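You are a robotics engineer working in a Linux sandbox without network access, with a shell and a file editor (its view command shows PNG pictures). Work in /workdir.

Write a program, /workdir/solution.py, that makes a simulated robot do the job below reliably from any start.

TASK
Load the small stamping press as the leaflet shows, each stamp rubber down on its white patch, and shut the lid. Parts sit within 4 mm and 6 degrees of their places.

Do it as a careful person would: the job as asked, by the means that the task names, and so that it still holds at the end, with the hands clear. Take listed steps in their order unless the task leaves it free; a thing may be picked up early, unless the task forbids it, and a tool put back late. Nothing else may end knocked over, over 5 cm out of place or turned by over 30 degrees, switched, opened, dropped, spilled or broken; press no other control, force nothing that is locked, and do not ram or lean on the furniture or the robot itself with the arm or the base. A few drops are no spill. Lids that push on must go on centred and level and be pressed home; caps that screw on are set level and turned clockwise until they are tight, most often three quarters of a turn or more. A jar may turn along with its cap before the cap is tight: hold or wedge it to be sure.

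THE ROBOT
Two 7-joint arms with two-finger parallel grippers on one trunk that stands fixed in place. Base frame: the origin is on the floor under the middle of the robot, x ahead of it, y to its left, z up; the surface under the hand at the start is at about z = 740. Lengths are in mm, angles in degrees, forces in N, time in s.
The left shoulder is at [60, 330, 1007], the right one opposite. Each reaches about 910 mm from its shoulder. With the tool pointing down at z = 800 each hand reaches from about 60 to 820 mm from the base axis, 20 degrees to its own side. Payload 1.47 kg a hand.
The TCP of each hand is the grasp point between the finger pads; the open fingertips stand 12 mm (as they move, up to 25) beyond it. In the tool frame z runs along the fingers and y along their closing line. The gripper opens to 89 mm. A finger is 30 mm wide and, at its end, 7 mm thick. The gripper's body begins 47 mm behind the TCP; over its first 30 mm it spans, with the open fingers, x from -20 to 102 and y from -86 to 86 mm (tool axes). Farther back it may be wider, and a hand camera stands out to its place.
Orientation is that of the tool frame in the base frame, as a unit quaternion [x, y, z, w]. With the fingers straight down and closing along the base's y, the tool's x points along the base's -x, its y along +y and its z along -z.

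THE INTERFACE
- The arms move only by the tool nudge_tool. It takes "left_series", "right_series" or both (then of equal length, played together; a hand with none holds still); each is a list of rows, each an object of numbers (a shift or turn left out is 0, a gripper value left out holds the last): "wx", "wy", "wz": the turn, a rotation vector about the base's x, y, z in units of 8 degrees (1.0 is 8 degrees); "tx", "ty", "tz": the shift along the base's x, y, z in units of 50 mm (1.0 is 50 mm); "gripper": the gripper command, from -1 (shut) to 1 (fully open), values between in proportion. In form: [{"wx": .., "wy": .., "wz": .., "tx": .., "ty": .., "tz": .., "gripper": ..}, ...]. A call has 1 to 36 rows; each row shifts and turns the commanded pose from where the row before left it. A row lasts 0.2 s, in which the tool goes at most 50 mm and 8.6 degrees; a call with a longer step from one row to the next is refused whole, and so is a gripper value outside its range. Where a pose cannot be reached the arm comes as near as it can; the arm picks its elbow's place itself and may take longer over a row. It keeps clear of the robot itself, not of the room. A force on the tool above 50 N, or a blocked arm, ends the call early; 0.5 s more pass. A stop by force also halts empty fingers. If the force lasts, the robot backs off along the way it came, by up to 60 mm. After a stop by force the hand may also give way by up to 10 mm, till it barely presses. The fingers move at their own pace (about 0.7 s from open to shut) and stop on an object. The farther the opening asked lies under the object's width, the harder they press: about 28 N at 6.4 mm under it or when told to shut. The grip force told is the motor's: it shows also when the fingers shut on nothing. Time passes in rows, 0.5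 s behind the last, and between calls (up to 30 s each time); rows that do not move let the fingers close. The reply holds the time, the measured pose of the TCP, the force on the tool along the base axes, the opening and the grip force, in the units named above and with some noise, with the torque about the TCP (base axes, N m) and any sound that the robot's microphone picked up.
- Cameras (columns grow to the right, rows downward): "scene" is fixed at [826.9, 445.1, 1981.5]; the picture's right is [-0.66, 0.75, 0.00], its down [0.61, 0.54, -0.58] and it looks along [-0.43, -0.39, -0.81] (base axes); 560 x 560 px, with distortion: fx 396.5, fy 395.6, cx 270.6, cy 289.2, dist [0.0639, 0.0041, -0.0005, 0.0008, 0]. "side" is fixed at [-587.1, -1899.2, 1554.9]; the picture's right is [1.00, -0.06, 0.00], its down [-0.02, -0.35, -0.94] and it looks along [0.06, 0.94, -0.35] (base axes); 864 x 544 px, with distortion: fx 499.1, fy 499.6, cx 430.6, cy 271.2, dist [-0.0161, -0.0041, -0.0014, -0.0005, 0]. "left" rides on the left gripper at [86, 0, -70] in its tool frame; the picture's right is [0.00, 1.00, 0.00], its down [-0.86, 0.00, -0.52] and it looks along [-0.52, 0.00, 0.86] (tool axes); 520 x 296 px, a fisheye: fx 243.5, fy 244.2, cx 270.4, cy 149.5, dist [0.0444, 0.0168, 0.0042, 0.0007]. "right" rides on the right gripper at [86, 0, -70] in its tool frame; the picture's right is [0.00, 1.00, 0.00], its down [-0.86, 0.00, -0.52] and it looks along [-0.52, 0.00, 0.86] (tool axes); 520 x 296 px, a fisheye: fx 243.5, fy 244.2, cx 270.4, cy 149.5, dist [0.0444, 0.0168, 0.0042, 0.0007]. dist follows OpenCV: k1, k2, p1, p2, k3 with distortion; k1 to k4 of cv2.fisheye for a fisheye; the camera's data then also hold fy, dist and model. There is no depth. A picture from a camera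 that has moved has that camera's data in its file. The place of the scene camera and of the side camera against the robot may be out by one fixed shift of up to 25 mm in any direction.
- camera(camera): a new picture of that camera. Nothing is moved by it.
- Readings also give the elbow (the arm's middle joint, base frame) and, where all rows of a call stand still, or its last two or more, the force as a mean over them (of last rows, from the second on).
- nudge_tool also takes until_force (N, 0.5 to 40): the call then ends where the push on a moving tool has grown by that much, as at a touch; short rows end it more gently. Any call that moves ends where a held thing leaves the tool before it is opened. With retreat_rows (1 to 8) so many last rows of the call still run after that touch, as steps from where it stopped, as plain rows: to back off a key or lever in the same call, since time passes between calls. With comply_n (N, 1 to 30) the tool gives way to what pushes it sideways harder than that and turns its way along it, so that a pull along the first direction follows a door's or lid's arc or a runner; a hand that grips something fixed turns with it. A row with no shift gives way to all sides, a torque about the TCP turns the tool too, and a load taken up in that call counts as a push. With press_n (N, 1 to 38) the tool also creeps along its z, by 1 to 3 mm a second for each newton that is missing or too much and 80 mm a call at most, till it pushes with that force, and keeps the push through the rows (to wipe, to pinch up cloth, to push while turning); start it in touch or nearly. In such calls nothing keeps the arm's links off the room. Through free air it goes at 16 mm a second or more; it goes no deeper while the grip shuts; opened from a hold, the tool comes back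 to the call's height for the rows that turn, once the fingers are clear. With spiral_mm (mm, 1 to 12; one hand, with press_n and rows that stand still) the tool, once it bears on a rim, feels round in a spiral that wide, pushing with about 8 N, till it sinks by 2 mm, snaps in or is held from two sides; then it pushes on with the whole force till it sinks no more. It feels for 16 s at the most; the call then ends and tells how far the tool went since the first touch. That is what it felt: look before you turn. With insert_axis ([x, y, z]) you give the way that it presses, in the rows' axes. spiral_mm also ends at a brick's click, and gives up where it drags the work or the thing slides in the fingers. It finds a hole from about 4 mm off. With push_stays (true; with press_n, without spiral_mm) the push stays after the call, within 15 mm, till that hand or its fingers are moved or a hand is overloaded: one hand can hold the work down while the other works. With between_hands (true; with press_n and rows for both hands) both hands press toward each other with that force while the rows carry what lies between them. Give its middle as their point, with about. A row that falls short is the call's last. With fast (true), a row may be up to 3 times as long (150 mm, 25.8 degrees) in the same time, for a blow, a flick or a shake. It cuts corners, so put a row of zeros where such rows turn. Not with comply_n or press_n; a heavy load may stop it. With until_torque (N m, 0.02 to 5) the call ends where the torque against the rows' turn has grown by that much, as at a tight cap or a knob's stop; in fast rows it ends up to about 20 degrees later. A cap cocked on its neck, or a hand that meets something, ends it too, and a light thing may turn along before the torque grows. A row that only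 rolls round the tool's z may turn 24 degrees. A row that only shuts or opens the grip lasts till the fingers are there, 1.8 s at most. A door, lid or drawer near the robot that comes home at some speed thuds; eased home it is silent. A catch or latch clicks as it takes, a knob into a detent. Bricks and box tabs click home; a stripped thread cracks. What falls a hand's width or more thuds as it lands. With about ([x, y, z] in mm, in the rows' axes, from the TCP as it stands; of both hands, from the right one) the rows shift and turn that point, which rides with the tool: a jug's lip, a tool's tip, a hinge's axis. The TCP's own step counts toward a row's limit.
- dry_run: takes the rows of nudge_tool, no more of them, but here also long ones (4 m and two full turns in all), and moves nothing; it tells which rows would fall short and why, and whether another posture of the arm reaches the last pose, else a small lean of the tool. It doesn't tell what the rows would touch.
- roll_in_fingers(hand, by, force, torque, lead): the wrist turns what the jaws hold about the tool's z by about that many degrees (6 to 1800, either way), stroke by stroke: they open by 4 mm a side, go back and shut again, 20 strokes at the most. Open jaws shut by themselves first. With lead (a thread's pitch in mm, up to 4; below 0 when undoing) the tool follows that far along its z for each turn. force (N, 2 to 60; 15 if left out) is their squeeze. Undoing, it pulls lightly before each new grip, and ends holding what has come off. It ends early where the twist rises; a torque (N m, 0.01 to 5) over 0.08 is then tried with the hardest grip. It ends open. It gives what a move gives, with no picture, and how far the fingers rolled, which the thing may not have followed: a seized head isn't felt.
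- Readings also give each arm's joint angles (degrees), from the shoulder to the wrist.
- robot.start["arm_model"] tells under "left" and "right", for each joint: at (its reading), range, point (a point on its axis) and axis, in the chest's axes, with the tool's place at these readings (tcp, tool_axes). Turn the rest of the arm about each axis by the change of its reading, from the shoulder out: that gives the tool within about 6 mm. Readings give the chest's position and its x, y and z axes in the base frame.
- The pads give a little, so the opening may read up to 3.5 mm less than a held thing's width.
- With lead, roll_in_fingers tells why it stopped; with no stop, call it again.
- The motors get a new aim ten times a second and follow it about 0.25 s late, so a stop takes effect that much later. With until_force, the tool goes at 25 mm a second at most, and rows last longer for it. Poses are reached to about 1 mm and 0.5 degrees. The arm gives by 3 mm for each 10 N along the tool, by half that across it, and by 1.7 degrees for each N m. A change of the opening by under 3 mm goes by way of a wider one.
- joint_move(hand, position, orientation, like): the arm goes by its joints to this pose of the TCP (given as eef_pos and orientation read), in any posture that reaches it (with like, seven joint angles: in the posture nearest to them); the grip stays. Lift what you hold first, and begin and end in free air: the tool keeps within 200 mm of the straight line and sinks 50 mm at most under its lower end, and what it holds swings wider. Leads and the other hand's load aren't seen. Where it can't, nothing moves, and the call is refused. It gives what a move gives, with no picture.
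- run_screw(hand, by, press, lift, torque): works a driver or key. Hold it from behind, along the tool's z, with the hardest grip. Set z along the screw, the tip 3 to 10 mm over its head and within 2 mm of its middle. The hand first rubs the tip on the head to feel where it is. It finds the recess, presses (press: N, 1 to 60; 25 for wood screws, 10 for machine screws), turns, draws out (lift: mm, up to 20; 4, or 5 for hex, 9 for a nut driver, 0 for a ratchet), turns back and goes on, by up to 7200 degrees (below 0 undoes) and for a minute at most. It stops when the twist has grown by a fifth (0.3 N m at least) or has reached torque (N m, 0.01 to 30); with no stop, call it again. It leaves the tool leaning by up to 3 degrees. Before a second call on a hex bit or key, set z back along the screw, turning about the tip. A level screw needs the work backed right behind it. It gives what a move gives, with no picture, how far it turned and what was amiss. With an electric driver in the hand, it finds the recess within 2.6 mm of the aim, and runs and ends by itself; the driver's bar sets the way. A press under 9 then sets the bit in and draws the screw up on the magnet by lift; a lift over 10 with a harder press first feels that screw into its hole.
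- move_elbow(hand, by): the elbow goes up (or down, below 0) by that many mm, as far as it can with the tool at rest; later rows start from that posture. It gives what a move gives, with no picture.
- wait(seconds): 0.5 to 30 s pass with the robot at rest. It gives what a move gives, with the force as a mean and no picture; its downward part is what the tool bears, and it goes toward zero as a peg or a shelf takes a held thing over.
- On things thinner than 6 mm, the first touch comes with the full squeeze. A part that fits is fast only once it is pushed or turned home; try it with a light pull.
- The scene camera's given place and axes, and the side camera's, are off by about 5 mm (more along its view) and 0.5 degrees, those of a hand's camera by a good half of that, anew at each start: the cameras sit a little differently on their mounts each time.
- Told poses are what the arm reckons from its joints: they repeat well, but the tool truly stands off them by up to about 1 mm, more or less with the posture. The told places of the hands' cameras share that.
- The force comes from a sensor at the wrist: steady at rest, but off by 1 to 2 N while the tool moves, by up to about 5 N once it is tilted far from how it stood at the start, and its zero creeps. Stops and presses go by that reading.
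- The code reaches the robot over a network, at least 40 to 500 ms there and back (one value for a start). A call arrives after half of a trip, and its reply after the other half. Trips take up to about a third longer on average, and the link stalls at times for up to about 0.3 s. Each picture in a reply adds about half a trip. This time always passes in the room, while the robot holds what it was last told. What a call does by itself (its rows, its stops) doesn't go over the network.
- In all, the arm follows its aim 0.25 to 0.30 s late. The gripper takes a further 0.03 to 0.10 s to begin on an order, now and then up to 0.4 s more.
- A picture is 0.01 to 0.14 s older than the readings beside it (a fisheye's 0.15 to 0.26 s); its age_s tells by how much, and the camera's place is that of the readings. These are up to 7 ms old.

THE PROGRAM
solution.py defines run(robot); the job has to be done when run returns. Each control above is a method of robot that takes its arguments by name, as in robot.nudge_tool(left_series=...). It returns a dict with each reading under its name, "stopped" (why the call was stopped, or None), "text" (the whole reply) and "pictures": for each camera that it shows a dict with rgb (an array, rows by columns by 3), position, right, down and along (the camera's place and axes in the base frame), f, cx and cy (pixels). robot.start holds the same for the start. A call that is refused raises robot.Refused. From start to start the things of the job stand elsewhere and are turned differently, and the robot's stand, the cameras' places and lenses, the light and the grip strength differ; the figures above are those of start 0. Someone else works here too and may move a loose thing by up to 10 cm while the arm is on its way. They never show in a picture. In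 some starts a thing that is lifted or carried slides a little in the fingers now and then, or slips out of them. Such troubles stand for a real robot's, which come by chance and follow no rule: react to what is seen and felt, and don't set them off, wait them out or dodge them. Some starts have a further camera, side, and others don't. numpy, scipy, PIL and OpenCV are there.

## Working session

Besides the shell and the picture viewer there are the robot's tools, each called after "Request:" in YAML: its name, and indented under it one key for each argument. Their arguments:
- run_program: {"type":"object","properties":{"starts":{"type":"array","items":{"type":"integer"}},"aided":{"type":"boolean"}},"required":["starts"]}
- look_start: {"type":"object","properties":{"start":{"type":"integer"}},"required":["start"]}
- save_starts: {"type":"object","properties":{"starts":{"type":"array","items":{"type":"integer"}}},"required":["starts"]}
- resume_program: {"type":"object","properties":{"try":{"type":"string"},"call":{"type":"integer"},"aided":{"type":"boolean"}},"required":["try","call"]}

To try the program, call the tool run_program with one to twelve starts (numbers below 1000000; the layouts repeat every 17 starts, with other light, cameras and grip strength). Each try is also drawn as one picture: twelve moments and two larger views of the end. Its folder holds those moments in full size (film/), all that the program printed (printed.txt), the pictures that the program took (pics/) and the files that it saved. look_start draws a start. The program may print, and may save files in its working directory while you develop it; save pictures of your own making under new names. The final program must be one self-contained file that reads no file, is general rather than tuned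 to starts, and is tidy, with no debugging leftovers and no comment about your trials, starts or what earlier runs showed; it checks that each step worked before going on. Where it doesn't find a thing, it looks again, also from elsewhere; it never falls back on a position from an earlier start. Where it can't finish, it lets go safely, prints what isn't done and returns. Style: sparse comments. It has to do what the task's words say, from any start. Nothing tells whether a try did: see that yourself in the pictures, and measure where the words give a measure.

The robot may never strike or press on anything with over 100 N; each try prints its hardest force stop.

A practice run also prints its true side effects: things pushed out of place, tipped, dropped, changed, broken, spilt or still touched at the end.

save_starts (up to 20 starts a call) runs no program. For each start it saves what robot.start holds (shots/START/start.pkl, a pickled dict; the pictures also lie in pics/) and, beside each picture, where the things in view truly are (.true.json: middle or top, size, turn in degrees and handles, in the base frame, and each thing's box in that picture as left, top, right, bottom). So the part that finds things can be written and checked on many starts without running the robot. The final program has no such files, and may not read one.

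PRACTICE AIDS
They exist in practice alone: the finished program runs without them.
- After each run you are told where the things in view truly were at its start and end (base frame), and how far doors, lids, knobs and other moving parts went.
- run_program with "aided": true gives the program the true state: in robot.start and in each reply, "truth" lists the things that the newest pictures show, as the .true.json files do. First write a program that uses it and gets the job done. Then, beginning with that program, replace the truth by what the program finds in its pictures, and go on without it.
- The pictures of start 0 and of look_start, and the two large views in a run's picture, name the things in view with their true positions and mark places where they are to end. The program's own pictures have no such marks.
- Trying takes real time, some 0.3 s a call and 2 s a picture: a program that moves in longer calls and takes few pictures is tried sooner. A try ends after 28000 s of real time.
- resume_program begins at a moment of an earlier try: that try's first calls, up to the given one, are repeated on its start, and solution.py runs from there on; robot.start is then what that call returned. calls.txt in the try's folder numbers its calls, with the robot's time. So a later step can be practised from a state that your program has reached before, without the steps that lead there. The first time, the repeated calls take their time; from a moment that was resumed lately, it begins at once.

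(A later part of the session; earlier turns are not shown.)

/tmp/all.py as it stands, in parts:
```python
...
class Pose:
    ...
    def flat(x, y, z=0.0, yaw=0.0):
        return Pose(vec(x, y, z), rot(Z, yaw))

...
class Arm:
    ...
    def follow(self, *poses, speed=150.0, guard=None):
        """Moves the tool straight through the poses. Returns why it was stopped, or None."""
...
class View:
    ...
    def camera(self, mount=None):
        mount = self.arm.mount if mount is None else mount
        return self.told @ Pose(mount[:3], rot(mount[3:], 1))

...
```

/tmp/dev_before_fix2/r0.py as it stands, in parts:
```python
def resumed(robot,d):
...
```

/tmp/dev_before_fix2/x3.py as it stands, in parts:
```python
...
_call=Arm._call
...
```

View /workdir/runs/059_start242/film.png

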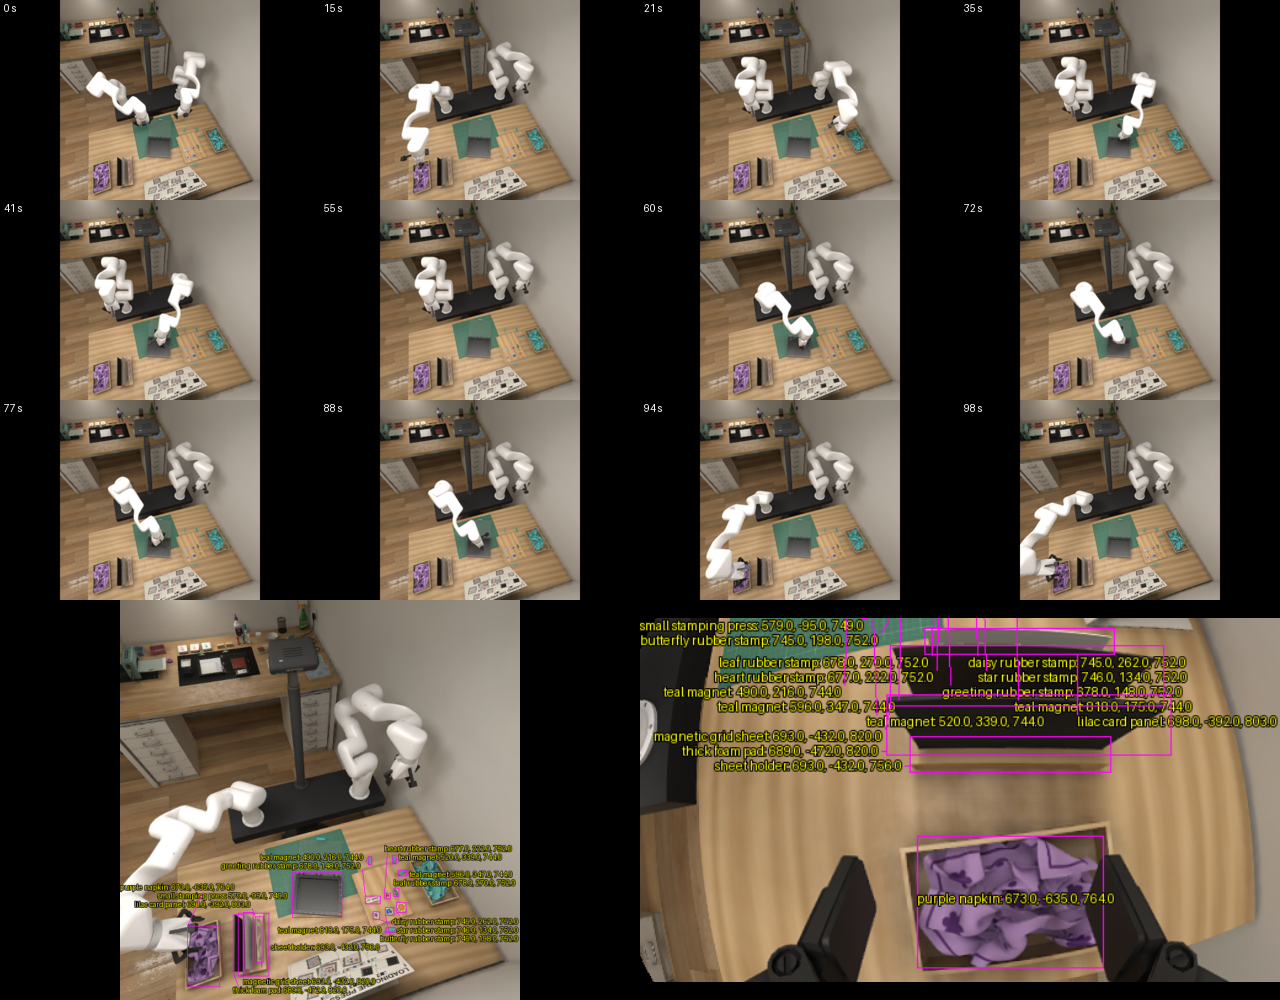

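```bash
cd /workdir && cut -c1-420 runs/059_start246/trace.txt | awk '$1>1050' | grep -v " track \| refit " | grep -v "inspect" | head -120 | cut -c1-330
```

```text
1069 down -0.49 40 49.0 2.0  l o48.7
1072 held  l o40.0 |butter hand[34.3  0.9 22.5] y75 t180
1073 lost stopped in row 3 (left hand): the force on the too  l o40.0 |daisy  [-40.6  24.  754. ] y-178 t180 |butter [ 11.3  34.8 754. ] y166 t180 |star r [ 15.8 -14.2 754. ] y-179 t180 |leaf r [-51.8 -35.6 754. ] y-159 t180 |heart  [-16.8 -35.8 754. ] y-179 t180 |teal m [ 47.5 -63.4 753. ] y91 t0 |teal m [ 14.7  69.4 754. ] y-1
1078 miss a magnet slipped from the fingers 
1101 down -0.88 40 49.0 2.0  l o49.3
1103 held  l o40.0 |teal m hand[-5.2 57.8 23.1] y90 t0
1106 hover True  l o40.0 |teal m hand[-1.6 -0.7 23. ] y89 t0
1114 landed [-0.4 -0.5  0.6]  l o40.0
1116 put [ 0.6 -0.3 -0.3] [-0.7 -0.5  0. ]  l o40.0 |leaf r hand[102.3  63.6  22.8] y-71 t180 |teal m hand[-1.3 -0.3 23.3] y89 t0
1120 sits a magnet 1.4 0.52 0.00 -0.46 
1142 down -0.37 12 21.0 0.00  l o20.9
1145 held  l o11.9
1147 hover True  l o11.9 |small  [  3.5   0.  749. ] y0 t0 |daisy  hand[ 90.6 -83.3  53.3] y-90 t180 |butter hand[101.1 -32.1  53.4] y74 t180 |star r hand[ 52.  -28.4  53.4] y-90 t180 |leaf r hand[ 31.2 -95.3  53.3] y-69 t180 |heart  hand[ 30.9 -61.3  53.4] y-90 t180 |greeti hand[ -9.8 -59.2  53.4] y89 t180 |teal m hand[-2.2  0.
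1155 landed [-0.8 -0.4  0.4]  l o11.9
1157 put [0.1 0.1 0.6] [-1.  -0.4  0.1]  l o11.9 |daisy  hand[ 91.6 -84.   24.1] y90 t180 |butter hand[101.1 -31.8  24.2] y74 t180 |star r hand[ 52.4 -29.5  24.2] y90 t180 |leaf r hand[ 33.2 -96.2  24.1] y-70 t180 |greeti hand[ -9.  -60.9  24.2] y89 t180 |teal m hand[-2.5 -0.2 25.3] y1 t0 |teal m hand[91.1  3.3 25.3] y-1 t0
1162 sits a magnet 5.0 0.96 0.00 0.13 
1167 sits a magnet 4.7 1.7 0.16 1.4 
1186 down 0.12 12 21.0 0.00  l o21.2
1188 held  l o11.9 |teal m hand[137.  -31.8  25.2] y89 t0 |lilac  hand[ 50.2 -61.4  28.4] y88 t0
1190 hover True  l o11.9 |teal m hand[-1.9  0.5 25.5] y-0 t0
1196 landed [-0.8 -0.6  0.4]  l o11.9
1198 put [-0.4 -0.   0.9] [-0.9 -0.1  0.2]  l o11.9 |greeti hand[-13.7 -59.5  24.7] y89 t180 |teal m hand[-1.6  0.1 25.6] y0 t0
1203 sits a magnet 1.9 0.64 0.00 0.69 
1209 sits a magnet 3.1 0.17 -0.00 -2.7 
1214 sits a magnet 4.3 0.90 1.1 -3.8 
1214 sits a magnet 2.9 0.41 -0.32 -0.78 
1221 sits a magnet 3.2 0.72 0.16 -0.72 
1221 sits the star stamp 2.9 0.35 1.7 0 
1229 sits the star stamp 2.9 0.21 1.5 0 
1229 sits the butterfly stamp 2.1 1.0 1.3 0 
1229 sits the daisy stamp 2.2 0.71 0.00 0 
1229 sits the greeting stamp 2.0 0.70 0.98 0 
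1229 sits the leaf stamp 2.4 0.63 0.78 0 
1229 sits the heart stamp 3.5 0.30 0.98 0 
1236 sits the heart stamp 2.9 0.42 1.4 0 
1236 sits a magnet 3.2 0.33 0.00 -2.5 
1242 sits a magnet 3.1 0.20 0.66 -2.6 
1242 sits a magnet 2.0 0.16 0.00 0.82 
1264 down -0.13 12 21.0 0.00  l o20.9
1266 held  l o11.9 |daisy  hand[ -3.7 -47.7  24.1] y1 t180 |butter hand[-54.7 -36.9  24.1] y-15 t180 |star r hand[-58.7 -85.9  23.9] y1 t180 |leaf r hand[   8.6 -105.8   24. ] y22 t180 |heart  hand[ -26.4 -106.4   23.9] y1 t180 |greeti hand[ -28.3 -147.9   23.7] y-0 t180 |teal m hand[ -89.1 -135.    24.7] y-89 t0 |lilac  hand[-2
1269 hover True  l o11.9 |leaf r hand[   8.5 -101.1   53.6] y20 t180 |heart  hand[ -26.4 -101.9   53.5] y-0 t180 |greeti hand[ -28.  -143.5   53.4] y-1 t180 |teal m hand[-54.4   3.1  54.8] y-0 t0 |teal m hand[ 0.6 -1.  24.9] y-0 t0 |lilac  hand[-25.5 -85.   57.6] y-1 t0
1281 landed [-0.6 -0.9  0.7]  l o11.9
1282 put [-0.2  0.6  1.6] [-0.9 -0.5  0.3]  l o11.9 |teal m hand[ 0.2 -0.4 25.3] y1 t0 |teal m hand[-89.5 -42.4  25.9] y-89 t0 |magnet hand[-42.6 -68.2  30.1] y-0 t0
1287 sits a magnet 1.9 0.18 0.00 -0.55  |teal m [-43.   67.8 755. ] y1 t5
1305 down -0.73 40 49.0 2.0  l o49.3
1307 held  l o40.0 |daisy  hand[45.3 51.3 22.8] y-90 t180 |butter hand[35.2 -0.8 22.9] y74 t180 |star r hand[84.3 -4.5 23.1] y-90 t180 |teal m hand[ 0.8 -0.2 22.7] y-90 t0 |teal m hand[ 2.4 53.5 21.5] y-90 t5 |teal m hand[ 44.9 -36.   24. ] y-1 t0 |lilac  hand[87.6 29.  27. ] y89 t0 |magnet hand[71.8 10.6 28. ] y89 t0 |thick  ha
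1310 hover True  l o40.0 |teal m hand[ 0.1 -0.5 22.5] y-90 t0
1317 landed [-0.8 -0.6  0.8]  l o40.0
1319 put [ 0.1 -0.3 -0.7] [-0.9 -1.   0.2]  l o40.0 |star r hand[83.9 -3.7 21.7] y-90 t180 |leaf r hand[103.4  63.8  21.8] y-70 t180 |heart  hand[104.6  27.9  21.7] y-90 t180 |greeti hand[145.7  27.1  21.6] y89 t180 |teal m hand[ 0.8 -0.2 22.9] y-90 t1 |lilac  hand[87.2 29.8 25.7] y89 t0
1323 sits a magnet 2.6 0.52 0.00 -1.5  |teal m [ 11.6  69.7 753. ] y-179 t0
1330 sits a magnet 3.0 0.31 0.84 -2.4 
1350 down -0.91 40 49.0 2.0  l o48.7
1353 held  l o40.0 |heart  hand[103.3  28.5  23.2] y-90 t180
1356 hover True  l o40.0 |teal m hand[-0.9 -0.1 23.5] y-90 t0
1364 landed [-0.6 -0.7  0.8]  l o40.0
1366 put [-0.7 -0.7  0.3] [-1.8 -1.   0.3]  l o40.0
1371 sits a magnet 3.1 0.23 0.00 -1.7 
1378 sits a magnet 2.8 0.59 0.26 -2.0 
1398 down 0.01 40 49.0 2.0  l o48.7
1400 held  l o40.0 |teal m hand[ 0.9 -0.9 23.7] y90 t0
1402 hover True  l o40.0 |daisy  hand[86.7  0.  53.1] y-0 t180
1408 landed [-0.7 -0.4  0.7]  l o40.0
1410 put [0.  0.9 0. ] [-1.7  0.9  0.6]  l o40.0 |greeti hand[  62.5 -101.1   22.4] y-1 t180 |teal m hand[ 1.  -0.6 23.6] y-90 t0
1415 sits a magnet 2.8 0.62 0.00 -0.47 
1422 sits a magnet 2.7 0.82 -0.80 0.14 
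1444 down -0.04 40 47.9 2.0  l o48.1
1446 held  l o40.0 |teal m hand[ 1.3 -0.5 23.4] y-90 t0
1449 hover True  l o40.0 |teal m hand[ 1.5 -0.6 23.8] y-89 t0
1458 landed [-0.9 -0.3  0.6]  l o40.0
1460 put [-0.6  1.   0.3] [-1.   0.3  0.3]  l o40.0 |daisy  hand[87.8 -0.6 22.8] y0 t180 |butter hand[35.7  9.4 22.8] y-16 t180 |star r hand[ 32.9 -39.3  22.8] y0 t180 |leaf r hand[ 99.5 -59.1  22.7] y21 t180 |heart  hand[ 65.5 -59.5  22.7] y0 t180 |teal m hand[ -0.2 -88.9  23.8] y-90 t0 |teal m hand[89.9 42.3 21.8] y-1 t5 |teal
1464 sits a magnet 3.9 0.90 0.00 -1.5 
1471 sits a magnet 3.7 0.43 -0.25 -1.3 
1490 down -0.43 40 48.7 2.0  l o49.3
1492 held  l o40.0 |daisy  hand[86.7 -1.3 21.7] y0 t180 |star r hand[ 31.7 -39.7  21.6] y0 t180 |leaf r hand[ 98.2 -59.8  21.6] y21 t180 |heart  hand[ 62.8 -59.5  21.6] y0 t180 |greeti hand[  61.4 -102.    21.5] y0 t180 |teal m hand[ -1.7 -89.2  22.4] y-90 t0 |teal m hand[34.6 45.2 22.7] y-1 t0
1494 hover True  l o40.0 |teal m hand[-0.5 -0.4 22.3] y-89 t0 |magnet hand[ 45.  -28.9  57.1] y-1 t0
1503 landed [-0.7 -0.5  0.8]  l o40.0
1505 put [-0.4  1.7 -0.7] [-0.6  0.4  0. ]  l o40.0 |teal m hand[33.1 44.8 22.9] y-1 t0 |teal m hand[87.6 41.7 21.1] y-1 t5 |teal m hand[ 0.3 -0.5 22.9] y90 t0
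1510 sits a magnet 3.7 0.16 0.00 -1.7 
1517 sits a magnet 3.6 0.19 0.22 -1.3 
1539 down -0.53 40 49.0 2.0  l o48.7
1541 held  l o40.0
1542 lost stopped in row 3 (left hand): the force on the too  l o40.0 |butter [  9.5  35.6 754. ] y165 t180 |heart  [-18.3 -34.1 754. ] y-178 t180 |greeti [-15.9 -75.6 754. ] y-180 t180 |teal m [ 47.4 -61.2 753. ] y91 t0 |teal m [-44.4  69.5 755. ] y1 t5 |teal m [ 45.8  26.1 754. ] y-88 t0 |lilac  [-18.1 -16.6 750. ] y0 t0
1548 miss a magnet slipped from the fingers 
1567 down -0.14 40 49.0 2.0  l o49.3
1569 held  l o40.0 |daisy  hand[87.6 -0.4 22.6] y1 t180 |butter hand[35.1 10.  22.6] y-16 t180 |star r hand[ 33.2 -39.6  22.5] y-0 t180 |leaf r hand[100.  -58.7  22.5] y21 t180 |heart  hand[ 65.9 -59.4  22.5] y1 t180 |greeti hand[  63.8 -101.4   22.4] y-1 t180
1572 hover True  l o40.0 |heart  hand[ 62.9 -61.3  52.4] y1 t180 |teal m hand[86.3 43.  51.6] y-0 t5 |teal m hand[ 0.6 -0.1 23.4] y-89 t0
1580 landed [-0.4 -0.6  0.1]  l o40.0
1582 put [-0.3  2.   0. ] [-0.5  0.  -0.1]  l o40.0 |teal m hand[ 0.9 -0.7 23.6] y-90 t0
1587 sits a magnet 4.1 0.55 0.00 -1.9 
1594 sits a magnet 3.9 0.67 0.31 -1.2 
1615 down -0.44 40 48.5 2.0  l o48.1
1617 held  l o40.0 |butter hand[35.7  9.3 22.6] y-16 t180 |heart  hand[ 64.3 -60.1  22.5] y1 t180 |teal m hand[ 0.9 -1.3 23.5] y-90 t0 |lilac  hand[ 64.9 -42.2  26.5] y-1 t0
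1619 hover True  l o40.0 |teal m hand[ 0.9 -1.  23.3] y-89 t0
1627 landed [-0.5 -0.4  0.4]  l o40.0
1628 put [-0.6  2.2  0. ] [-0.8  0.2 -0.1]  l o40.0
1633 sits a magnet 3.9 0.31 0.00 -1.9 
1640 sits a magnet 3.6 0.48 0.04 -1.5 
1663 down 0.08 40 49.0 2.0  l o48.7
1665 held  l o40.0 |star r hand[ 33.  -40.7  22.9] y0 t180 |teal m hand[ -2.2 -88.8  23.9] y-90 t0
1668 hover True  l o40.0 |teal m hand[ -3.8 -89.   53.2] y89 t0 |teal m hand[ 0.4 -0.5 23.3] y-90 t0
1676 landed [-0.1 -0.2  0. ]  l o40.0
1678 put [-1.   2.5  0.4] [-0.3 -0.2 -0.3]  l o40.0 |small  [  3.5   0.  749. ] y0 t0 |daisy  hand[89.1 -1.1 23.5] y-1 t180 |butter hand[36.1  8.3 23.2] y-16 t180 |leaf r hand[101.8 -59.2  23.7] y20 t180 |heart  hand[ 66.5 -59.1  23.5] y1 t180 |greeti hand[  64.  -101.1   23.7] y-1 t180 |teal m hand[34.4 45.1 24. ] y-0 t0 |teal 
1682 sits a magnet 4.6 1.1 0.00 -2.4  |butter [ 10.9  33.9 754. ] y165 t180
1689 sits a magnet 4.4 1.1 -0.73 -2.2 
1712 down 0.42 40 49.0 2.0  l o49.3
1714 held  l o40.0 |teal m hand[36.9 45.  23.8] y0 t0
1717 hover True  l o40.0 |teal m hand[ 1.6 -0.3 23.7] y-89 t0
1725 landed [-0.1 -0.4  0.3]  l o40.0
1727 put [-0.8  2.8  0.3] [-0.3  0.4 -0.3]  l o40.0 |teal m hand[35.3 46.1 23.9] y1 t0
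1732 sits a magnet 4.8 0.50 0.00 -2.8 
1738 sits a magnet 3.9 0.54 -0.72 -2.0 
1750 miss a magnet is no longer there 
1769 down -0.30 40 49.0 2.0  l o48.7
1772 held  l o40.0 |heart  hand[ 66.9 -58.3  22.1] y0 t180 |teal m hand[ 0.7 -0.8 23.1] y-90 t0
1774 hover True  l o40.0 |teal m hand[ 0.8 -1.1 22.4] y-90 t0
1783 landed [ 0.1 -0.3 -0.1]  l o40.0
1784 put [-0.8  1.6 -0.6] [-0.7  0.2 -0.4]  l o40.0
1789 sits a magnet 3.6 3.4 0.00 -0.51 
1796 sits a magnet 3.8 1.1 -0.70 -1.4 
1810 miss a magnet is no longer there 
```

```bash
cd /workdir && cat dev/p1.py
```

```text
"""Loads the small stamping press as its leaflet shows and shuts the lid.

Lengths are in mm and angles in degrees. The press frame has its origin in the middle of the well,
x toward the hinge and the red dot at (-x, -y); heights are always those of the base frame.
"""
import itertools
from contextlib import contextmanager, suppress
from dataclasses import dataclass
from functools import cache, cached_property

import cv2
import numpy as np
from scipy import ndimage
from scipy.optimize import least_squares
from scipy.spatial import ConvexHull
from scipy.spatial.transform import Rotation

X, Y, Z = np.eye(3)
DOWN = np.diag([-1.0, 1.0, -1.0])
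TABLE = 740.0
CAMERA_AT, WRIST = np.array([86.0, 0.0, -70.0]), np.array([0.0, 0.0, -247.0])


class Trouble(Exception):
    """A step that could not be carried out."""


class Miss(Trouble):
    """A try that failed and may be repeated after a new look."""


# ---------------------------------------------------------------- geometry

def vec(*values):
    return np.array(values, float)


def unit(v):
    return np.asarray(v, float) / np.linalg.norm(v)


def rot(axis, degrees):
    return cv2.Rodrigues(np.asarray(axis, float) * np.radians(degrees))[0]


def turn_of(R):
    return np.degrees(Rotation.from_matrix(R).as_rotvec())


def wrap(angle, period=360.0):
    return (angle + period / 2) % period - period / 2


def heading(v):
    return float(np.degrees(np.arctan2(v[1], v[0])))


def cos(degrees):
    return np.cos(np.radians(degrees))


def sin(degrees):
    return np.sin(np.radians(degrees))


@dataclass
class Pose:
    p: np.ndarray
    R: np.ndarray

    @staticmethod
    def flat(x, y, z=0.0, yaw=0.0):
        return Pose(vec(x, y, z), rot(Z, yaw))

    def __matmul__(self, other):
        if isinstance(other, Pose):
            return Pose(self.p + self.R @ other.p, self.R @ other.R)
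        return np.asarray(other, float) @ self.R.T + self.p

    def __add__(self, shift):
        return Pose(self.p + shift, self.R)

    @property
    def inv(self):
        return Pose(-self.R.T @ self.p, self.R.T)

    @property
    def yaw(self):
        return heading(self.R[:, 0])

    def toward(self, other, share):
        turn = turn_of(other.R @ self.R.T)
        return Pose(self.p + share * (other.p - self.p), rot(turn, share) @ self.R)

    def gap(self, other):
        """Horizontal distance and turn about the vertical from here to the other pose."""
        return float(np.linalg.norm((other.p - self.p)[:2])), float(wrap(other.yaw - self.yaw))


@dataclass
class Box:
    pose: Pose
    half: tuple

    def distance(self, points):
        d = np.abs(self.pose.inv @ points) - self.half
        return np.linalg.norm(np.maximum(d, 0), axis=-1) + np.minimum(d.max(-1), 0)

    def corners(self):
        return self.pose @ (np.array(list(itertools.product((-1, 1), repeat=3))) * self.half)

    @cached_property
    def top(self):
        return self.corners()[:, 2].max()


# ---------------------------------------------------------------- the arms

def tip_reach(opening):
    """How far the fingertips stand beyond the TCP."""
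    return float(np.sqrt(55.0 ** 2 - (opening / 2 - 8.5) ** 2) - 29.5)


def hand_spheres(opening):
    knuckle = [(0, s * (44 + 0.38 * opening), -42 - 0.25 * opening, 10) for s in (-1, 1)]
    return np.array(knuckle + [(0, -25, -72, 30), (0, 25, -72, 30), (0, -14, -120, 38), (0, 14, -120, 38),
                               (-42, 0, -100, 24), (0, 0, -175, 46), (0, 0, -235, 50), (88, 0, -82, 22)], float)


def finger_spheres(opening):
    return np.array([(x, s * (opening / 2 + 5), z, 9) for x in (-8, 8) for s in (-1, 1)
                     for z in (-12, tip_reach(opening) - 8)], float)


def rows_between(a, b, count):
    step = np.r_[(b.p - a.p) / 50, turn_of(b.R @ a.R.T) / 8] / count
    return [dict(zip(("tx", "ty", "tz", "wx", "wy", "wz"), step.tolist()))] * count


def emptied(reply):
    """Whether the call was stopped because something left the fingers, which may be told a call late."""
    return "left the tool" in (reply["stopped"] or "")


class Chain:
    """Kinematics of one arm."""

    def __init__(self, model, chest):
        self.at = np.array(model["at"])
        self.range = np.array(model["range"])
        self.points = chest @ np.array(model["point"])
        self.axes = np.array([unit(chest.R @ a) for a in model["axis"]])
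        self.tool = chest @ Pose(np.array(model["tcp"]),
                                 Rotation.from_matrix(np.array(model["tool_axes"]).T).as_matrix())
        self.shoulder = self.points[0]

    def forward(self, q):
        R, t, points, axes = np.eye(3), np.zeros(3), np.empty((7, 3)), np.empty((7, 3))
        for i, turn in enumerate(self.axes * np.radians(q - self.at)[:, None]):
            points[i], axes[i] = R @ self.points[i] + t, R @ self.axes[i]
            R = R @ cv2.Rodrigues(turn)[0]
            t = points[i] - R @ self.points[i]
        return Pose(t, R) @ self.tool, points, axes

    def inverse(self, goal, q, fixed=None):
        q = np.array(q, float)
        for _ in range(30):
            tool, points, axes = self.forward(q)
            error = np.r_[(goal.p - tool.p) / 300, cv2.Rodrigues(goal.R @ tool.R.T)[0].ravel()]
            if np.abs(error).max() < 2e-3:
                return q
            J = np.r_[np.cross(axes, tool.p - points).T / 300, axes.T]
            if fixed is not None:
                J[:, fixed] = 0
            error *= min(1.0, 0.5 / np.linalg.norm(error))
            q += np.degrees(J.T @ np.linalg.solve(J @ J.T + 2e-3 * np.eye(6), error))
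        return None

    def postures(self, goal):
        """Joint angles that reach the goal, the elbow highest first."""
        wrist = goal @ WRIST - self.shoulder
        if np.linalg.norm(wrist) > 725:
            return
        sense = np.sign(self.axes[0, 2])
        q = vec(sense * heading(wrist), np.linalg.norm(wrist) / 7 - 58, 0, 195 - np.linalg.norm(wrist) / 5, 0, 70, 0)
        tool, _, axes = self.forward(q)
        q[6] = turn_of(goal.R @ tool.R.T) @ axes[6]
        middle = self.inverse(goal, q, fixed=2)
        last = {s: q if middle is None else middle for s in (-1, 0, 1)}
        for swivel in (0, 20, -20, 40, -40, 60, -60, 80, -80):
            seed = last[np.sign(swivel)].copy()
            seed[0] -= (swivel - seed[2]) * cos(seed[1])
            seed[2] = swivel
            found = self.inverse(goal, seed, fixed=2)
            if found is not None:
                last[np.sign(swivel)] = found
                yield np.r_[found[:6], wrap(found[6])]

    def slack(self, q):
        """Degrees to the nearest joint limit or to the stretched elbow."""
        return float(min((q - self.range[:, 0]).min(), (self.range[:, 1] - q).min(), q[3] - 32))

    def spheres(self, q, hand):
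        """The elbow's housing stands out along its axis, and the forearm's own axis passes the elbow by."""
        tool, points, axes = self.forward(q)
        shoulder, elbow, wrist = points[[0, 3, 5]]
        bend = wrist + 0.65 * axes[4] * ((elbow - wrist) @ axes[4])
        upper = [np.r_[shoulder + s * (elbow - shoulder), 72] for s in (0.3, 0.65, 1.0)]
        fore = [np.r_[elbow + s * (wrist - elbow), 62] for s in (0.25, 0.5, 0.75, 1.0)]
        housing = [np.r_[middle + side * out * axes[3], radius] for side in (-1, 1)
                   for middle, out, radius in ((elbow, 52, 55), ((elbow + bend) / 2, 40, 50), (bend, 15, 48))]
        return np.r_[upper, fore, housing, np.c_[tool @ hand[:, :3], hand[:, 3]]]


class Arm:
    def __init__(self, robot, side, state, room):
        self.robot, self.side, self.state, self.room = robot, side, state, room
        chest = Pose(np.array(state["chest position"]), np.array(state["chest axes"]).T)
        self.chain = Chain(state["arm_model"][side], chest)
        self.aim = self.pose
        self.mount, self.gain = np.zeros(6), np.ones(3)
        self.other = None
        self.settled, self.parked, self.busy, self.loaded = True, False, False, False
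        self.rest = Pose(vec(260, 390 if side == "left" else -390, 1080), rot(Z, 180) @ DOWN)
        self.rest_q = next(self.chain.postures(self.rest))

    def _read(self, name):
        return np.array(self.state[f"{self.side}_{name}"], float)

    @property
    def pose(self):
        return Pose(self._read("eef_pos"), Rotation.from_quat(self._read("orientation")).as_matrix())

    @property
    def q(self):
        return self._read("joint angles")

    @property
    def force(self):
        return self._read("ft_force")

    @property
    def opening(self):
        return float(self._read("opening"))

    def _call(self, control, **arguments):
        reply = getattr(self.robot, control)(**arguments)
        self.state.update(reply)
        return reply

    # planning

    def body(self, q=None):
        return self.chain.spheres(self.q if q is None else q, hand_spheres(self.opening))

    def room_for(self, q, hand, beside):
        """The arm's distances from the spheres beside it, from the table and from each thing of the room."""
        own = self.chain.spheres(q, hand)
        apart = np.linalg.norm(own[:, None, :3] - beside[:, :3], axis=2) - own[:, 3:] - beside[:, 3]
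        return vec(apart.min() - 10, (own[:, 2] - own[:, 3]).min() - TABLE,
                   *((box.distance(own[:, :3]) - own[:, 3]).min() for box in self.room.values() if box))

    def plan(self, poses, opening, beside=None):
        """The best first posture for following the poses, as (cost, first joint angles, last ones), or None."""
        if max(np.linalg.norm(pose @ WRIST - self.chain.shoulder) for pose in poses) > 725:
            return None
        if beside is None:
            beside = self.other.body(None if self.other.busy else self.other.rest_q)
        path = [poses[0]]
        for a, b in zip(poses, poses[1:]):
            n = int(max(np.linalg.norm(b.p - a.p) / 80, np.linalg.norm(turn_of(b.R @ a.R.T)) / 40)) + 1
            path += [a.toward(b, (i + 1) / n) for i in range(n)]
        hand, best = hand_spheres(opening), None
        for box in filter(None, self.room.values()):
            spheres = np.r_[hand, finger_spheres(opening) - (0, 0, 0, 5)] if box.top > TABLE + 40 else hand
            if (box.distance(np.array([pose @ spheres[:, :3] for pose in path])) - spheres[:, 3]).min() < 5:
                return None
        for first in self.chain.postures(poses[0]):
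            q, slack, room = first, 90.0, 90.0
            for pose in path:
                q = self.chain.inverse(pose, q)
                if q is None:
                    break
                slack, room = min(slack, self.chain.slack(q)), min(room, *self.room_for(q, hand, beside))
                if slack < 4 or room < 5:
                    break
            else:
                cost = abs(first[2]) / 40 + max(0, 22 - slack) / 5 + max(0, 25 - room) / 10
                if best is None or cost < best[0]:
                    best = cost, first, q
            if best is not None and best[0] <= abs(first[2]) / 40 + 0.5:
                break
        return best

    def _way_is_free(self, way, hand):
        def lowest(q):
            spheres = self.chain.spheres(q, hand)
            return (spheres[:, 2] - spheres[:, 3]).min()

        beside, ends = self.other.body(), (way[0], way[-1])
        least = np.min([self.room_for(q, hand, beside) - 2 for q in ends], 0).clip(max=15)
        for a, b in zip(way, way[1:]):
            floor = min(TABLE + 45, lowest(a) - 2, lowest(b) - 2)
            for share in np.linspace(0, 1, int(np.abs(b - a).max() / 6) + 3)[1:]:
                q = a + share * (b - a)
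                if lowest(q) < floor or (self.room_for(q, hand, beside) < least).any():
                    return False
        return True

    def _raised(self, q, rise):
        tool = self.chain.forward(q)[0]
        out = (tool.p - self.chain.shoulder) * (1, 1, 0)
        raised = self.chain.inverse(tool + (Z * rise - unit(out) * 0.6 * rise * (np.linalg.norm(out) > 480)), q)
        return raised if raised is not None and self.chain.slack(raised) > 1 else None

    def _ways(self, q):
        """Lists of postures to pass through on the way to q, the simplest first."""
        for rises in sorted(itertools.product((0, 50, 120, 200), repeat=2), key=sum):
            vias = [self._raised(end, rise) for end, rise in zip((self.q, q), rises) if rise]
            if all(via is not None for via in vias):
                yield vias
        lifts = [via for via in (self._raised(end, 50) for end in (self.q, q)) if via is not None]
        noise = np.random.default_rng(0)
        for i in range(120):
            via = self.q + noise.uniform(0.2, 0.8) * (q - self.q) + noise.normal(0, 10 + i / 4, 7)
            if self.chain.slack(via) > 8:
                yield [via]
                yield lifts[:1] + [via] + lifts[1:]

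    # moving

    def travel(self, goal, q, load=()):
        """Goes through free air to the goal, in the posture q. The load is given as spheres in the tool frame."""
        if goal is not self.rest and not self.other.busy:
            self.other.park()
        hand = np.vstack([hand_spheres(self.opening), finger_spheres(self.opening), *load])
        for vias in self._ways(q):
            if self._way_is_free([self.q] + vias + [q], hand):
                try:
                    for via in vias:
                        self._joint_move(self.chain.forward(via)[0], via)
                    self._joint_move(goal, q)
                    return
                except self.robot.Refused:
                    continue
        raise Trouble(f"the {self.side} arm finds no free way")

    def park(self):
        if not self.parked:
            self.travel(self.rest, self.rest_q)
            self.parked = True

    def _joint_move(self, goal, q):
        for _ in range(2):
            reply = self._call("joint_move", hand=self.side, position=goal.p.tolist(),
                               orientation=Rotation.from_matrix(goal.R).as_quat().tolist(), like=q.tolist())
            if not emptied(reply):
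                break
        self.aim, self.settled, self.parked = self.pose if reply["stopped"] else goal, False, False
        if reply["stopped"]:
            raise Trouble(f"the {self.side} arm was stopped on its way: {reply['stopped']}")

    def reach(self, *choices):
        """Goes to the first of the poses that can be reached and opens the fingers out of the camera's way."""
        for goal in choices:
            plan = self.plan([goal], 89)
            if plan is not None:
                self.travel(goal, plan[1])
                if self.opening < 85:
                    self.grip(89)
                return True
        return False

    def follow(self, *poses, speed=150.0, guard=None):
        """Moves the tool straight through the poses. Returns why it was stopped, or None."""
        rows = []
        for a, b in zip((self.aim,) + poses, poses):
            count = max(np.linalg.norm(b.p - a.p) / (0.2 * speed), np.linalg.norm(turn_of(b.R @ a.R.T)) / 8)
            rows += rows_between(a, b, int(count) + 1)
        extra = {} if guard is None else {"until_force": guard}
        self.settled = self.parked = False
        for i in range(0, len(rows), 36):
            reply = self._call("nudge_tool", **{f"{self.side}_series": rows[i:i + 36]}, **extra)
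            if reply["stopped"]:
                self.aim = self.pose
                if emptied(reply) and not self.loaded and len(poses) == 1:
                    return self.follow(*poses, speed=speed, guard=guard)
                return reply["stopped"]
        self.aim = poses[-1] if np.linalg.norm(poses[-1].p - self.pose.p) < 4 else self.pose
        return None

    def wipe(self, goal, force):
        """Keeps pressing down with that force on the way to the goal."""
        count = min(int(np.abs(self.aim.gap(goal)).max() / 1.5) + 1, 24)
        rows = rows_between(self.aim, self.aim, 8) + rows_between(self.aim, goal, count) + rows_between(goal, goal, 4)
        self._call("nudge_tool", **{f"{self.side}_series": rows}, press_n=force, insert_axis=[0, 0, -1])
        self.aim = self.pose

    def trim(self, goal, within=0.5):
        """Takes out what the last move left over."""
        for _ in range(3):
            now = self.pose
            turn = goal.R @ now.R.T
            if np.linalg.norm(goal.p - now.p) < within and np.linalg.norm(turn_of(turn)) < 0.3:
                break
            self.follow(Pose(self.aim.p + 0.8 * (goal.p - now.p), rot(turn_of(turn), 0.8) @ self.aim.R), speed=30)
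            self.aim = goal

    def touch(self, shift, speed=6.0, force=2.0):
        """Feels its way along the shift. Returns how far it got before a touch, or None."""
        start = self.aim
        return (self.pose.p - start.p) @ unit(shift) if self.follow(start + shift, speed=speed, guard=force) else None

    def grip(self, opening):
        self._call("nudge_tool", **{f"{self.side}_series": [{"gripper": float(np.clip(opening / 44.5 - 1, -1, 1))}]})
        return self.opening

    def let_go(self):
        """Sets down whatever is held and rises."""
        if self.loaded:
            self.touch(Z * (TABLE - self.aim.p[2]), speed=25, force=3)
            self.grip(self.opening + 8)
        self.loaded = self.busy = False
        if self.aim.p[2] < TABLE + 150:
            self.follow(self.aim + Z * 60, speed=25, guard=8)

    def look(self):
        if not self.settled:
            self._call("wait", seconds=0.5)
            self.settled = True
        picture = self._call("camera", camera=self.side)["pictures"][self.side]
        return View(picture, self, self.pose, self.opening)


# ---------------------------------------------------------------- pictures

class View:
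    """One picture of a hand camera, placed with the arm's measured camera mount."""

    def __init__(self, picture, arm, tool, opening):
        self.rgb = np.ascontiguousarray(picture["rgb"]).astype(np.float32)
        self.arm, self.tool, self.opening = arm, tool, opening
        axes = np.array([picture["right"], picture["down"], picture["along"]], float).T
        self.told = Pose(tool @ CAMERA_AT, Rotation.from_matrix(axes).as_matrix())
        self.focal = vec(picture["f"], picture.get("fy", picture["f"]))
        self.centre = vec(picture["cx"], picture["cy"])
        self.dist = np.array(picture["dist"], float)

    def camera(self, mount=None):
        mount = self.arm.mount if mount is None else mount
        return self.told @ Pose(mount[:3], rot(mount[3:], 1))

    def project(self, points, mount=None):
        q = self.camera(mount).inv @ points
        r = np.hypot(q[..., 0], q[..., 1]) + 1e-9
        t = np.minimum(np.arctan2(r, q[..., 2]), 1.5)
        return q[..., :2] * (t * np.polyval(np.r_[self.dist[::-1], 1], t * t) / r)[..., None] * self.focal + self.centre
```

```bash
cd /workdir && awk '$1>1120 && $1<1165' runs/058_start235/trace.txt | cut -c1-260; head -3 runs/058_start235/calls.txt; awk '{ if ($0 ~ /11[45][0-9]\.[0-9]/) print }' runs/058_start235/calls.txt | cut -c1-160 | head -30; cat dev/r0.py; cat dev/r_x.py; grep -n "Kind(" -A3 dev/p2c.py | head -60
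```

```text
1121 inspect the butterfly stamp [695.3 297.  752.8] -90 [ 0. -0.  1.] 1.0  l o33.6
1126 refit the butterfly stamp 0.96 0.26 -0.20  l o34.8
1136 down -1.7 26 35 1.2  l o34.8
1138 held  l o26.1 |butter hand[-5.1  0.3 23.8] y-0 t179
1145 track False 0.96 0.30 0.02  l o26.1
1145 hover True  l o26.1 |butter hand[-7.5 -0.7 24.5] y-0 t180
1153 landed [-0.2 -0.6  1.1]  l o26.1
1153 put [-0.3  0.5 -0.6] [-0.2 -0.6  1.1]  l o26.1 |butter hand[-7.5 -0.4 24.9] y-0 t180
1158 track False 0.92 0.25 0.03  l o30.9
1158 refit the butterfly stamp 1.0 0.16 -0.01  l o30.9
1158 sits the butterfly stamp 1.8 0.04 0.00 0  |teal m [ 13.7  72.  753. ] y0 t0
1 0.1 s camera
2 0.3 s camera
3 4.4 s joint_move
640 1144.3 s nudge_tool
641 1145.4 s wait
642 1145.6 s camera
643 1147.0 s nudge_tool
644 1147.9 s nudge_tool
645 1149.6 s nudge_tool
646 1153.0 s nudge_tool
647 1154.1 s nudge_tool
648 1155.6 s nudge_tool
649 1156.7 s nudge_tool
650 1157.8 s wait
651 1158.0 s camera
652 1159.5 s joint_move
def resumed(robot,d):
    st=pickle.load(open('/workdir/shots/0/start.pkl','rb')); st.update(robot.start); st.pop('pictures',None); robot.start=st
    b=Bench(robot); B[0]=b; log=[e for e in pickle.load(open(f'/workdir/runs/{d}/log.pkl','rb'))['log'] if e['t']<=st['t']+.1]
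    V=[]
    for e in log:
        a=getattr(b,e['side']); a.mount,a.gain=e['extra']; v=View(e['pic'],a,Pose(*e['tool']),e['opening']); V.append(v)
    b.overview=V[2:7]; b.room.update(wall=find_wall(V[:2]),leaflet=find_leaflet(V[:7]),tray=None)
    b.set_press(Pose(*log[-1]['press'])); b.card=log[-1]['card'] and Pose(*log[-1]['card'])
    return b

def _run(robot):
    b=resumed(robot,'054_start310'); b.right.parked=True
    b.room['holder']=Box(Pose.flat(693,-432,SLOT+10,-96),(58,108,17))
    b.room['tray']=find_tray([v for v in b.overview if v.arm is b.left])
    P=Parts(b,Lid(b)); P.known=[p for p in P.known if p.kind is not MAGNET]+[Part(MAGNET,Pose.flat(886,169,744,-98))]
    try: P.fill(PLACES[3])
    except Trouble as e: say('TROUBLE',e)
```

```bash
cd /workdir && cat > dev/r_rel.py <<'E'

def show(b,tag):
    T=b.left.robot.camera(camera='left')['truth']
    P=Pose.flat(517,-57,0,107)
    print(tag,'open',b.left.opening,b.left.state['left_gripper_force'],[(t['name'][:6],t['centre']) for t in T if 'butter' in t['name'] or ('magnet ' in t['name']+' ' and abs(t['centre'][0]-450)<45 and t['centre'][1]>-90)])
def rows(b,*ws,**k):
    r=b.left._call('nudge_tool',left_series=[{'gripper':w/44.5-1} for w in ws],**k); return r
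def run(robot):
    b=resumed(robot,'058_start235'); show(b,'before')
    for ws in VARIANT:
        t=b.left.state['t']; rows(b,*ws); show(b,f"{ws} {b.left.state['t']-t:.1f}s")
    b.left.follow(b.left.aim+Z*12,speed=20); show(b,'up')
E
echo 'VARIANT=[(31,)]' > /tmp/var.py; sh mk.sh dev/x3.py dev/r0.py dev/r_rel.py /tmp/var.py
```

```text
(no output)
```

Request:
resume_program:
  try: "058_start235"
  call: 646
  aided: true

```text
start 235: the program ran to its end; ended at 1157 s after 5 calls; force stops 0; side effects: none; picture: runs/060_start235/film.png
truly, at the start (base frame, mm): small stamping press middle [517.0, -57.0, 749.0], turned 106.0 degrees; daisy rubber stamp middle [695.0, 362.0, 752.0], turned 90.0 degrees; butterfly rubber stamp middle [695.0, 298.0, 752.0], turned 90.0 degrees; star rubber stamp middle [697.0, 234.0, 752.0], turned 90.0 degrees; leaf rubber stamp middle [628.0, 370.0, 752.0], turned 90.0 degrees; heart rubber stamp middle [628.0, 322.0, 752.0], turned 90.0 degrees; greeting rubber stamp middle [628.0, 248.0, 752.0], turned 90.0 degrees; teal magnet middle [432.0, 222.0, 744.0], turned 161.0 degrees; teal magnet middle [757.0, 315.0, 744.0], turned -126.0 degrees; teal magnet middle [552.0, 287.0, 752.0], turned -168.0 degrees; teal magnet middle [489.0, 284.0, 752.0], turned 50.0 degrees; lilac card panel middle [578.0, -277.0, 803.0], turned -90.0 degrees; magnetic grid sheet middle [578.0, -317.0, 820.0], turned -90.0 degrees; thick foam pad middle [578.0, -357.0, 820.0], turned 90.0 degrees; small press lid middle [464.0, 125.0, 760.0], turned to 178.0 degrees (shut 0.0, open 178.0); sheet holder middle [578.0, -317.0, 756.0], turned -90.0 degrees
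truly, at the end (base frame, mm): small stamping press middle [517.0, -57.0, 749.0], turned 106.0 degrees; daisy rubber stamp middle [695.0, 362.0, 752.0], turned 90.0 degrees; butterfly rubber stamp middle [478.0, -59.0, 754.0], turned -89.0 degrees; star rubber stamp middle [526.0, -44.0, 754.0], turned -74.0 degrees; leaf rubber stamp middle [628.0, 370.0, 752.0], turned 90.0 degrees; heart rubber stamp middle [628.0, 322.0, 752.0], turned 90.0 degrees; greeting rubber stamp middle [628.0, 248.0, 752.0], turned 90.0 degrees; teal magnet middle [565.0, 2.0, 753.0], turned -163.0 degrees; teal magnet middle [463.0, -122.0, 753.0], turned -74.0 degrees; teal magnet middle [478.0, -23.0, 753.0], turned -164.0 degrees; teal magnet middle [445.0, -67.0, 753.0], turned 106.0 degrees; lilac card panel middle [540.0, -72.0, 750.0], turned 106.0 degrees; magnetic grid sheet middle [518.0, -59.0, 749.0], turned 106.0 degrees; thick foam pad middle [519.0, -60.0, 746.0], turned 106.0 degrees; small press lid middle [464.0, 125.0, 760.0], turned to 178.0 degrees (shut 0.0, open 178.0); sheet holder middle [578.0, -317.0, 756.0], turned -90.0 degrees
truly, parts that move: small press lid turns from 0 (shut) to 178 (open) degrees: 178 at the start, 45.4 to 178 on the way, 178 at the end
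before open 26.1 27.3 [('butter', [478.0, -59.0, 754.0]), ('teal m', [478.0, -23.0, 753.0]), ('teal m', [448.0, -67.0, 753.0])]
(31,) 2.3s open 30.9 0.1 [('butter', [478.0, -59.0, 754.0]), ('teal m', [478.0, -23.0, 753.0]), ('teal m', [445.0, -67.0, 753.0])]
up open 30.9 0.1 [('butter', [478.0, -59.0, 754.0]), ('teal m', [478.0, -23.0, 753.0]), ('teal m', [445.0, -67.0, 753.0])]
```

```bash
cd /workdir && echo 'VARIANT=[(22,),(30,)]' > /tmp/var.py; sh mk.sh dev/x3.py dev/r0.py dev/r_rel.py /tmp/var.py
```

```text
(no output)
```

Request:
resume_program:
  try: "058_start235"
  call: 646
  aided: true

```text
start 235: the program ran to its end; ended at 1159 s after 7 calls; force stops 0; side effects: none; picture: runs/061_start235/film.png
truly, at the start (base frame, mm): small stamping press middle [517.0, -57.0, 749.0], turned 106.0 degrees; daisy rubber stamp middle [695.0, 362.0, 752.0], turned 90.0 degrees; butterfly rubber stamp middle [695.0, 298.0, 752.0], turned 90.0 degrees; star rubber stamp middle [697.0, 234.0, 752.0], turned 90.0 degrees; leaf rubber stamp middle [628.0, 370.0, 752.0], turned 90.0 degrees; heart rubber stamp middle [628.0, 322.0, 752.0], turned 90.0 degrees; greeting rubber stamp middle [628.0, 248.0, 752.0], turned 90.0 degrees; teal magnet middle [432.0, 222.0, 744.0], turned 161.0 degrees; teal magnet middle [757.0, 315.0, 744.0], turned -126.0 degrees; teal magnet middle [552.0, 287.0, 752.0], turned -168.0 degrees; teal magnet middle [489.0, 284.0, 752.0], turned 50.0 degrees; lilac card panel middle [578.0, -277.0, 803.0], turned -90.0 degrees; magnetic grid sheet middle [578.0, -317.0, 820.0], turned -90.0 degrees; thick foam pad middle [578.0, -357.0, 820.0], turned 90.0 degrees; small press lid middle [464.0, 125.0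, 760.0], turned to 178.0 degrees (shut 0.0, open 178.0); sheet holder middle [578.0, -317.0, 756.0], turned -90.0 degrees
truly, at the end (base frame, mm): small stamping press middle [517.0, -57.0, 749.0], turned 106.0 degrees; daisy rubber stamp middle [695.0, 362.0, 752.0], turned 90.0 degrees; butterfly rubber stamp middle [477.0, -59.0, 754.0], turned -89.0 degrees; star rubber stamp middle [525.0, -44.0, 754.0], turned -74.0 degrees; leaf rubber stamp middle [628.0, 370.0, 752.0], turned 90.0 degrees; heart rubber stamp middle [628.0, 322.0, 752.0], turned 90.0 degrees; greeting rubber stamp middle [628.0, 248.0, 752.0], turned 90.0 degrees; teal magnet middle [564.0, 2.0, 753.0], turned -163.0 degrees; teal magnet middle [462.0, -122.0, 753.0], turned -74.0 degrees; teal magnet middle [477.0, -24.0, 753.0], turned -164.0 degrees; teal magnet middle [445.0, -67.0, 753.0], turned 106.0 degrees; lilac card panel middle [538.0, -72.0, 750.0], turned 106.0 degrees; magnetic grid sheet middle [517.0, -60.0, 749.0], turned 106.0 degrees; thick foam pad middle [519.0, -60.0, 746.0], turned 106.0 degrees; small press lid middle [464.0, 125.0, 760.0], turned to 178.0 degrees (shut 0.0, open 178.0); sheet holder middle [578.0, -317.0, 756.0], turned -90.0 degrees
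truly, parts that move: small press lid turns from 0 (shut) to 178 (open) degrees: 178 at the start, 178 to 178 on the way, 178 at the end
before open 26.1 27.3 [('butter', [478.0, -59.0, 754.0]), ('teal m', [478.0, -23.0, 753.0]), ('teal m', [448.0, -67.0, 753.0])]
(22,) 2.3s open 26.1 11.7 [('butter', [478.0, -59.0, 754.0]), ('teal m', [478.0, -23.0, 753.0]), ('teal m', [448.0, -67.0, 753.0])]
(30,) 1.7s open 30.3 0.1 [('butter', [477.0, -59.0, 754.0]), ('teal m', [477.0, -24.0, 753.0]), ('teal m', [445.0, -67.0, 753.0])]
up open 30.3 0.1 [('butter', [477.0, -59.0, 754.0]), ('teal m', [477.0, -24.0, 753.0]), ('teal m', [445.0, -67.0, 753.0])]
```

```bash
cd /workdir && echo 'VARIANT=[(33,),(36.5,),(40,),(44,)]' > /tmp/var.py; sh mk.sh dev/x3.py dev/r0.py dev/r_rel.py /tmp/var.py
```

```text
(no output)
```

Request:
resume_program:
  try: "058_start235"
  call: 646
  aided: true

```text
start 235: the program ran to its end; ended at 1162 s after 11 calls; force stops 0; side effects: none; picture: runs/062_start235/film.png
truly, at the start (base frame, mm): small stamping press middle [517.0, -57.0, 749.0], turned 106.0 degrees; daisy rubber stamp middle [695.0, 362.0, 752.0], turned 90.0 degrees; butterfly rubber stamp middle [695.0, 298.0, 752.0], turned 90.0 degrees; star rubber stamp middle [697.0, 234.0, 752.0], turned 90.0 degrees; leaf rubber stamp middle [628.0, 370.0, 752.0], turned 90.0 degrees; heart rubber stamp middle [628.0, 322.0, 752.0], turned 90.0 degrees; greeting rubber stamp middle [628.0, 248.0, 752.0], turned 90.0 degrees; teal magnet middle [432.0, 222.0, 744.0], turned 161.0 degrees; teal magnet middle [757.0, 315.0, 744.0], turned -126.0 degrees; teal magnet middle [552.0, 287.0, 752.0], turned -168.0 degrees; teal magnet middle [489.0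, 284.0, 752.0], turned 50.0 degrees; lilac card panel middle [578.0, -277.0, 803.0], turned -90.0 degrees; magnetic grid sheet middle [578.0, -317.0, 820.0], turned -90.0 degrees; thick foam pad middle [578.0, -357.0, 820.0], turned 90.0 degrees; small press lid middle [464.0, 125.0, 760.0], turned to 178.0 degrees (shut 0.0, open 178.0); sheet holder middle [578.0, -317.0, 756.0], turned -90.0 degrees
truly, at the end (base frame, mm): small stamping press middle [517.0, -57.0, 749.0], turned 106.0 degrees; daisy rubber stamp middle [695.0, 362.0, 752.0], turned 90.0 degrees; butterfly rubber stamp middle [477.0, -59.0, 754.0], turned -89.0 degrees; star rubber stamp middle [525.0, -44.0, 754.0], turned -74.0 degrees; leaf rubber stamp middle [628.0, 370.0, 752.0], turned 90.0 degrees; heart rubber stamp middle [628.0, 322.0, 752.0], turned 90.0 degrees; greeting rubber stamp middle [628.0, 248.0, 752.0], turned 90.0 degrees; teal magnet middle [564.0, 2.0, 753.0], turned -163.0 degrees; teal magnet middle [463.0, -122.0, 753.0], turned -74.0 degrees; teal magnet middle [477.0, -24.0, 753.0], turned -164.0 degrees; teal magnet middle [444.0, -67.0, 753.0], turned 106.0 degrees; lilac card panel middle [539.0, -72.0, 750.0], turned 106.0 degrees; magnetic grid sheet middle [517.0, -60.0, 749.0], turned 106.0 degrees; thick foam pad middle [519.0, -60.0, 746.0], turned 106.0 degrees; small press lid middle [464.0, 125.0, 760.0], turned to 178.0 degrees (shut 0.0, open 178.0); sheet holder middle [578.0, -317.0, 756.0], turned -90.0 degrees
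truly, parts that move: small press lid turns from 0 (shut) to 178 (open) degrees: 178 at the start, 178 to 178 on the way, 178 at the end
before open 26.1 27.3 [('butter', [478.0, -59.0, 754.0]), ('teal m', [478.0, -23.0, 753.0]), ('teal m', [448.0, -67.0, 753.0])]
(33,) 2.0s open 32.7 0.1 [('butter', [478.0, -59.0, 754.0]), ('teal m', [478.0, -23.0, 753.0]), ('teal m', [445.0, -67.0, 753.0])]
(36.5,) 1.6s open 36.9 0.1 [('butter', [478.0, -59.0, 754.0]), ('teal m', [478.0, -23.0, 753.0]), ('teal m', [445.0, -67.0, 753.0])]
(40,) 1.7s open 39.9 0.1 [('butter', [478.0, -59.0, 754.0]), ('teal m', [478.0, -23.0, 753.0]), ('teal m', [445.0, -67.0, 753.0])]
(44,) 1.4s open 44.1 0.1 [('butter', [477.0, -59.0, 754.0]), ('teal m', [477.0, -24.0, 753.0]), ('teal m', [444.0, -67.0, 753.0])]
up open 44.1 0.1 [('butter', [477.0, -59.0, 754.0]), ('teal m', [477.0, -24.0, 753.0]), ('teal m', [444.0, -67.0, 753.0])]
```

```bash
cd /workdir && echo 'VARIANT=[(22,),(25.2,),(28.4,),(31.6,)]' > /tmp/var.py; sh mk.sh dev/x3.py dev/r0.py dev/r_rel.py /tmp/var.py
```

```text
(no output)
```

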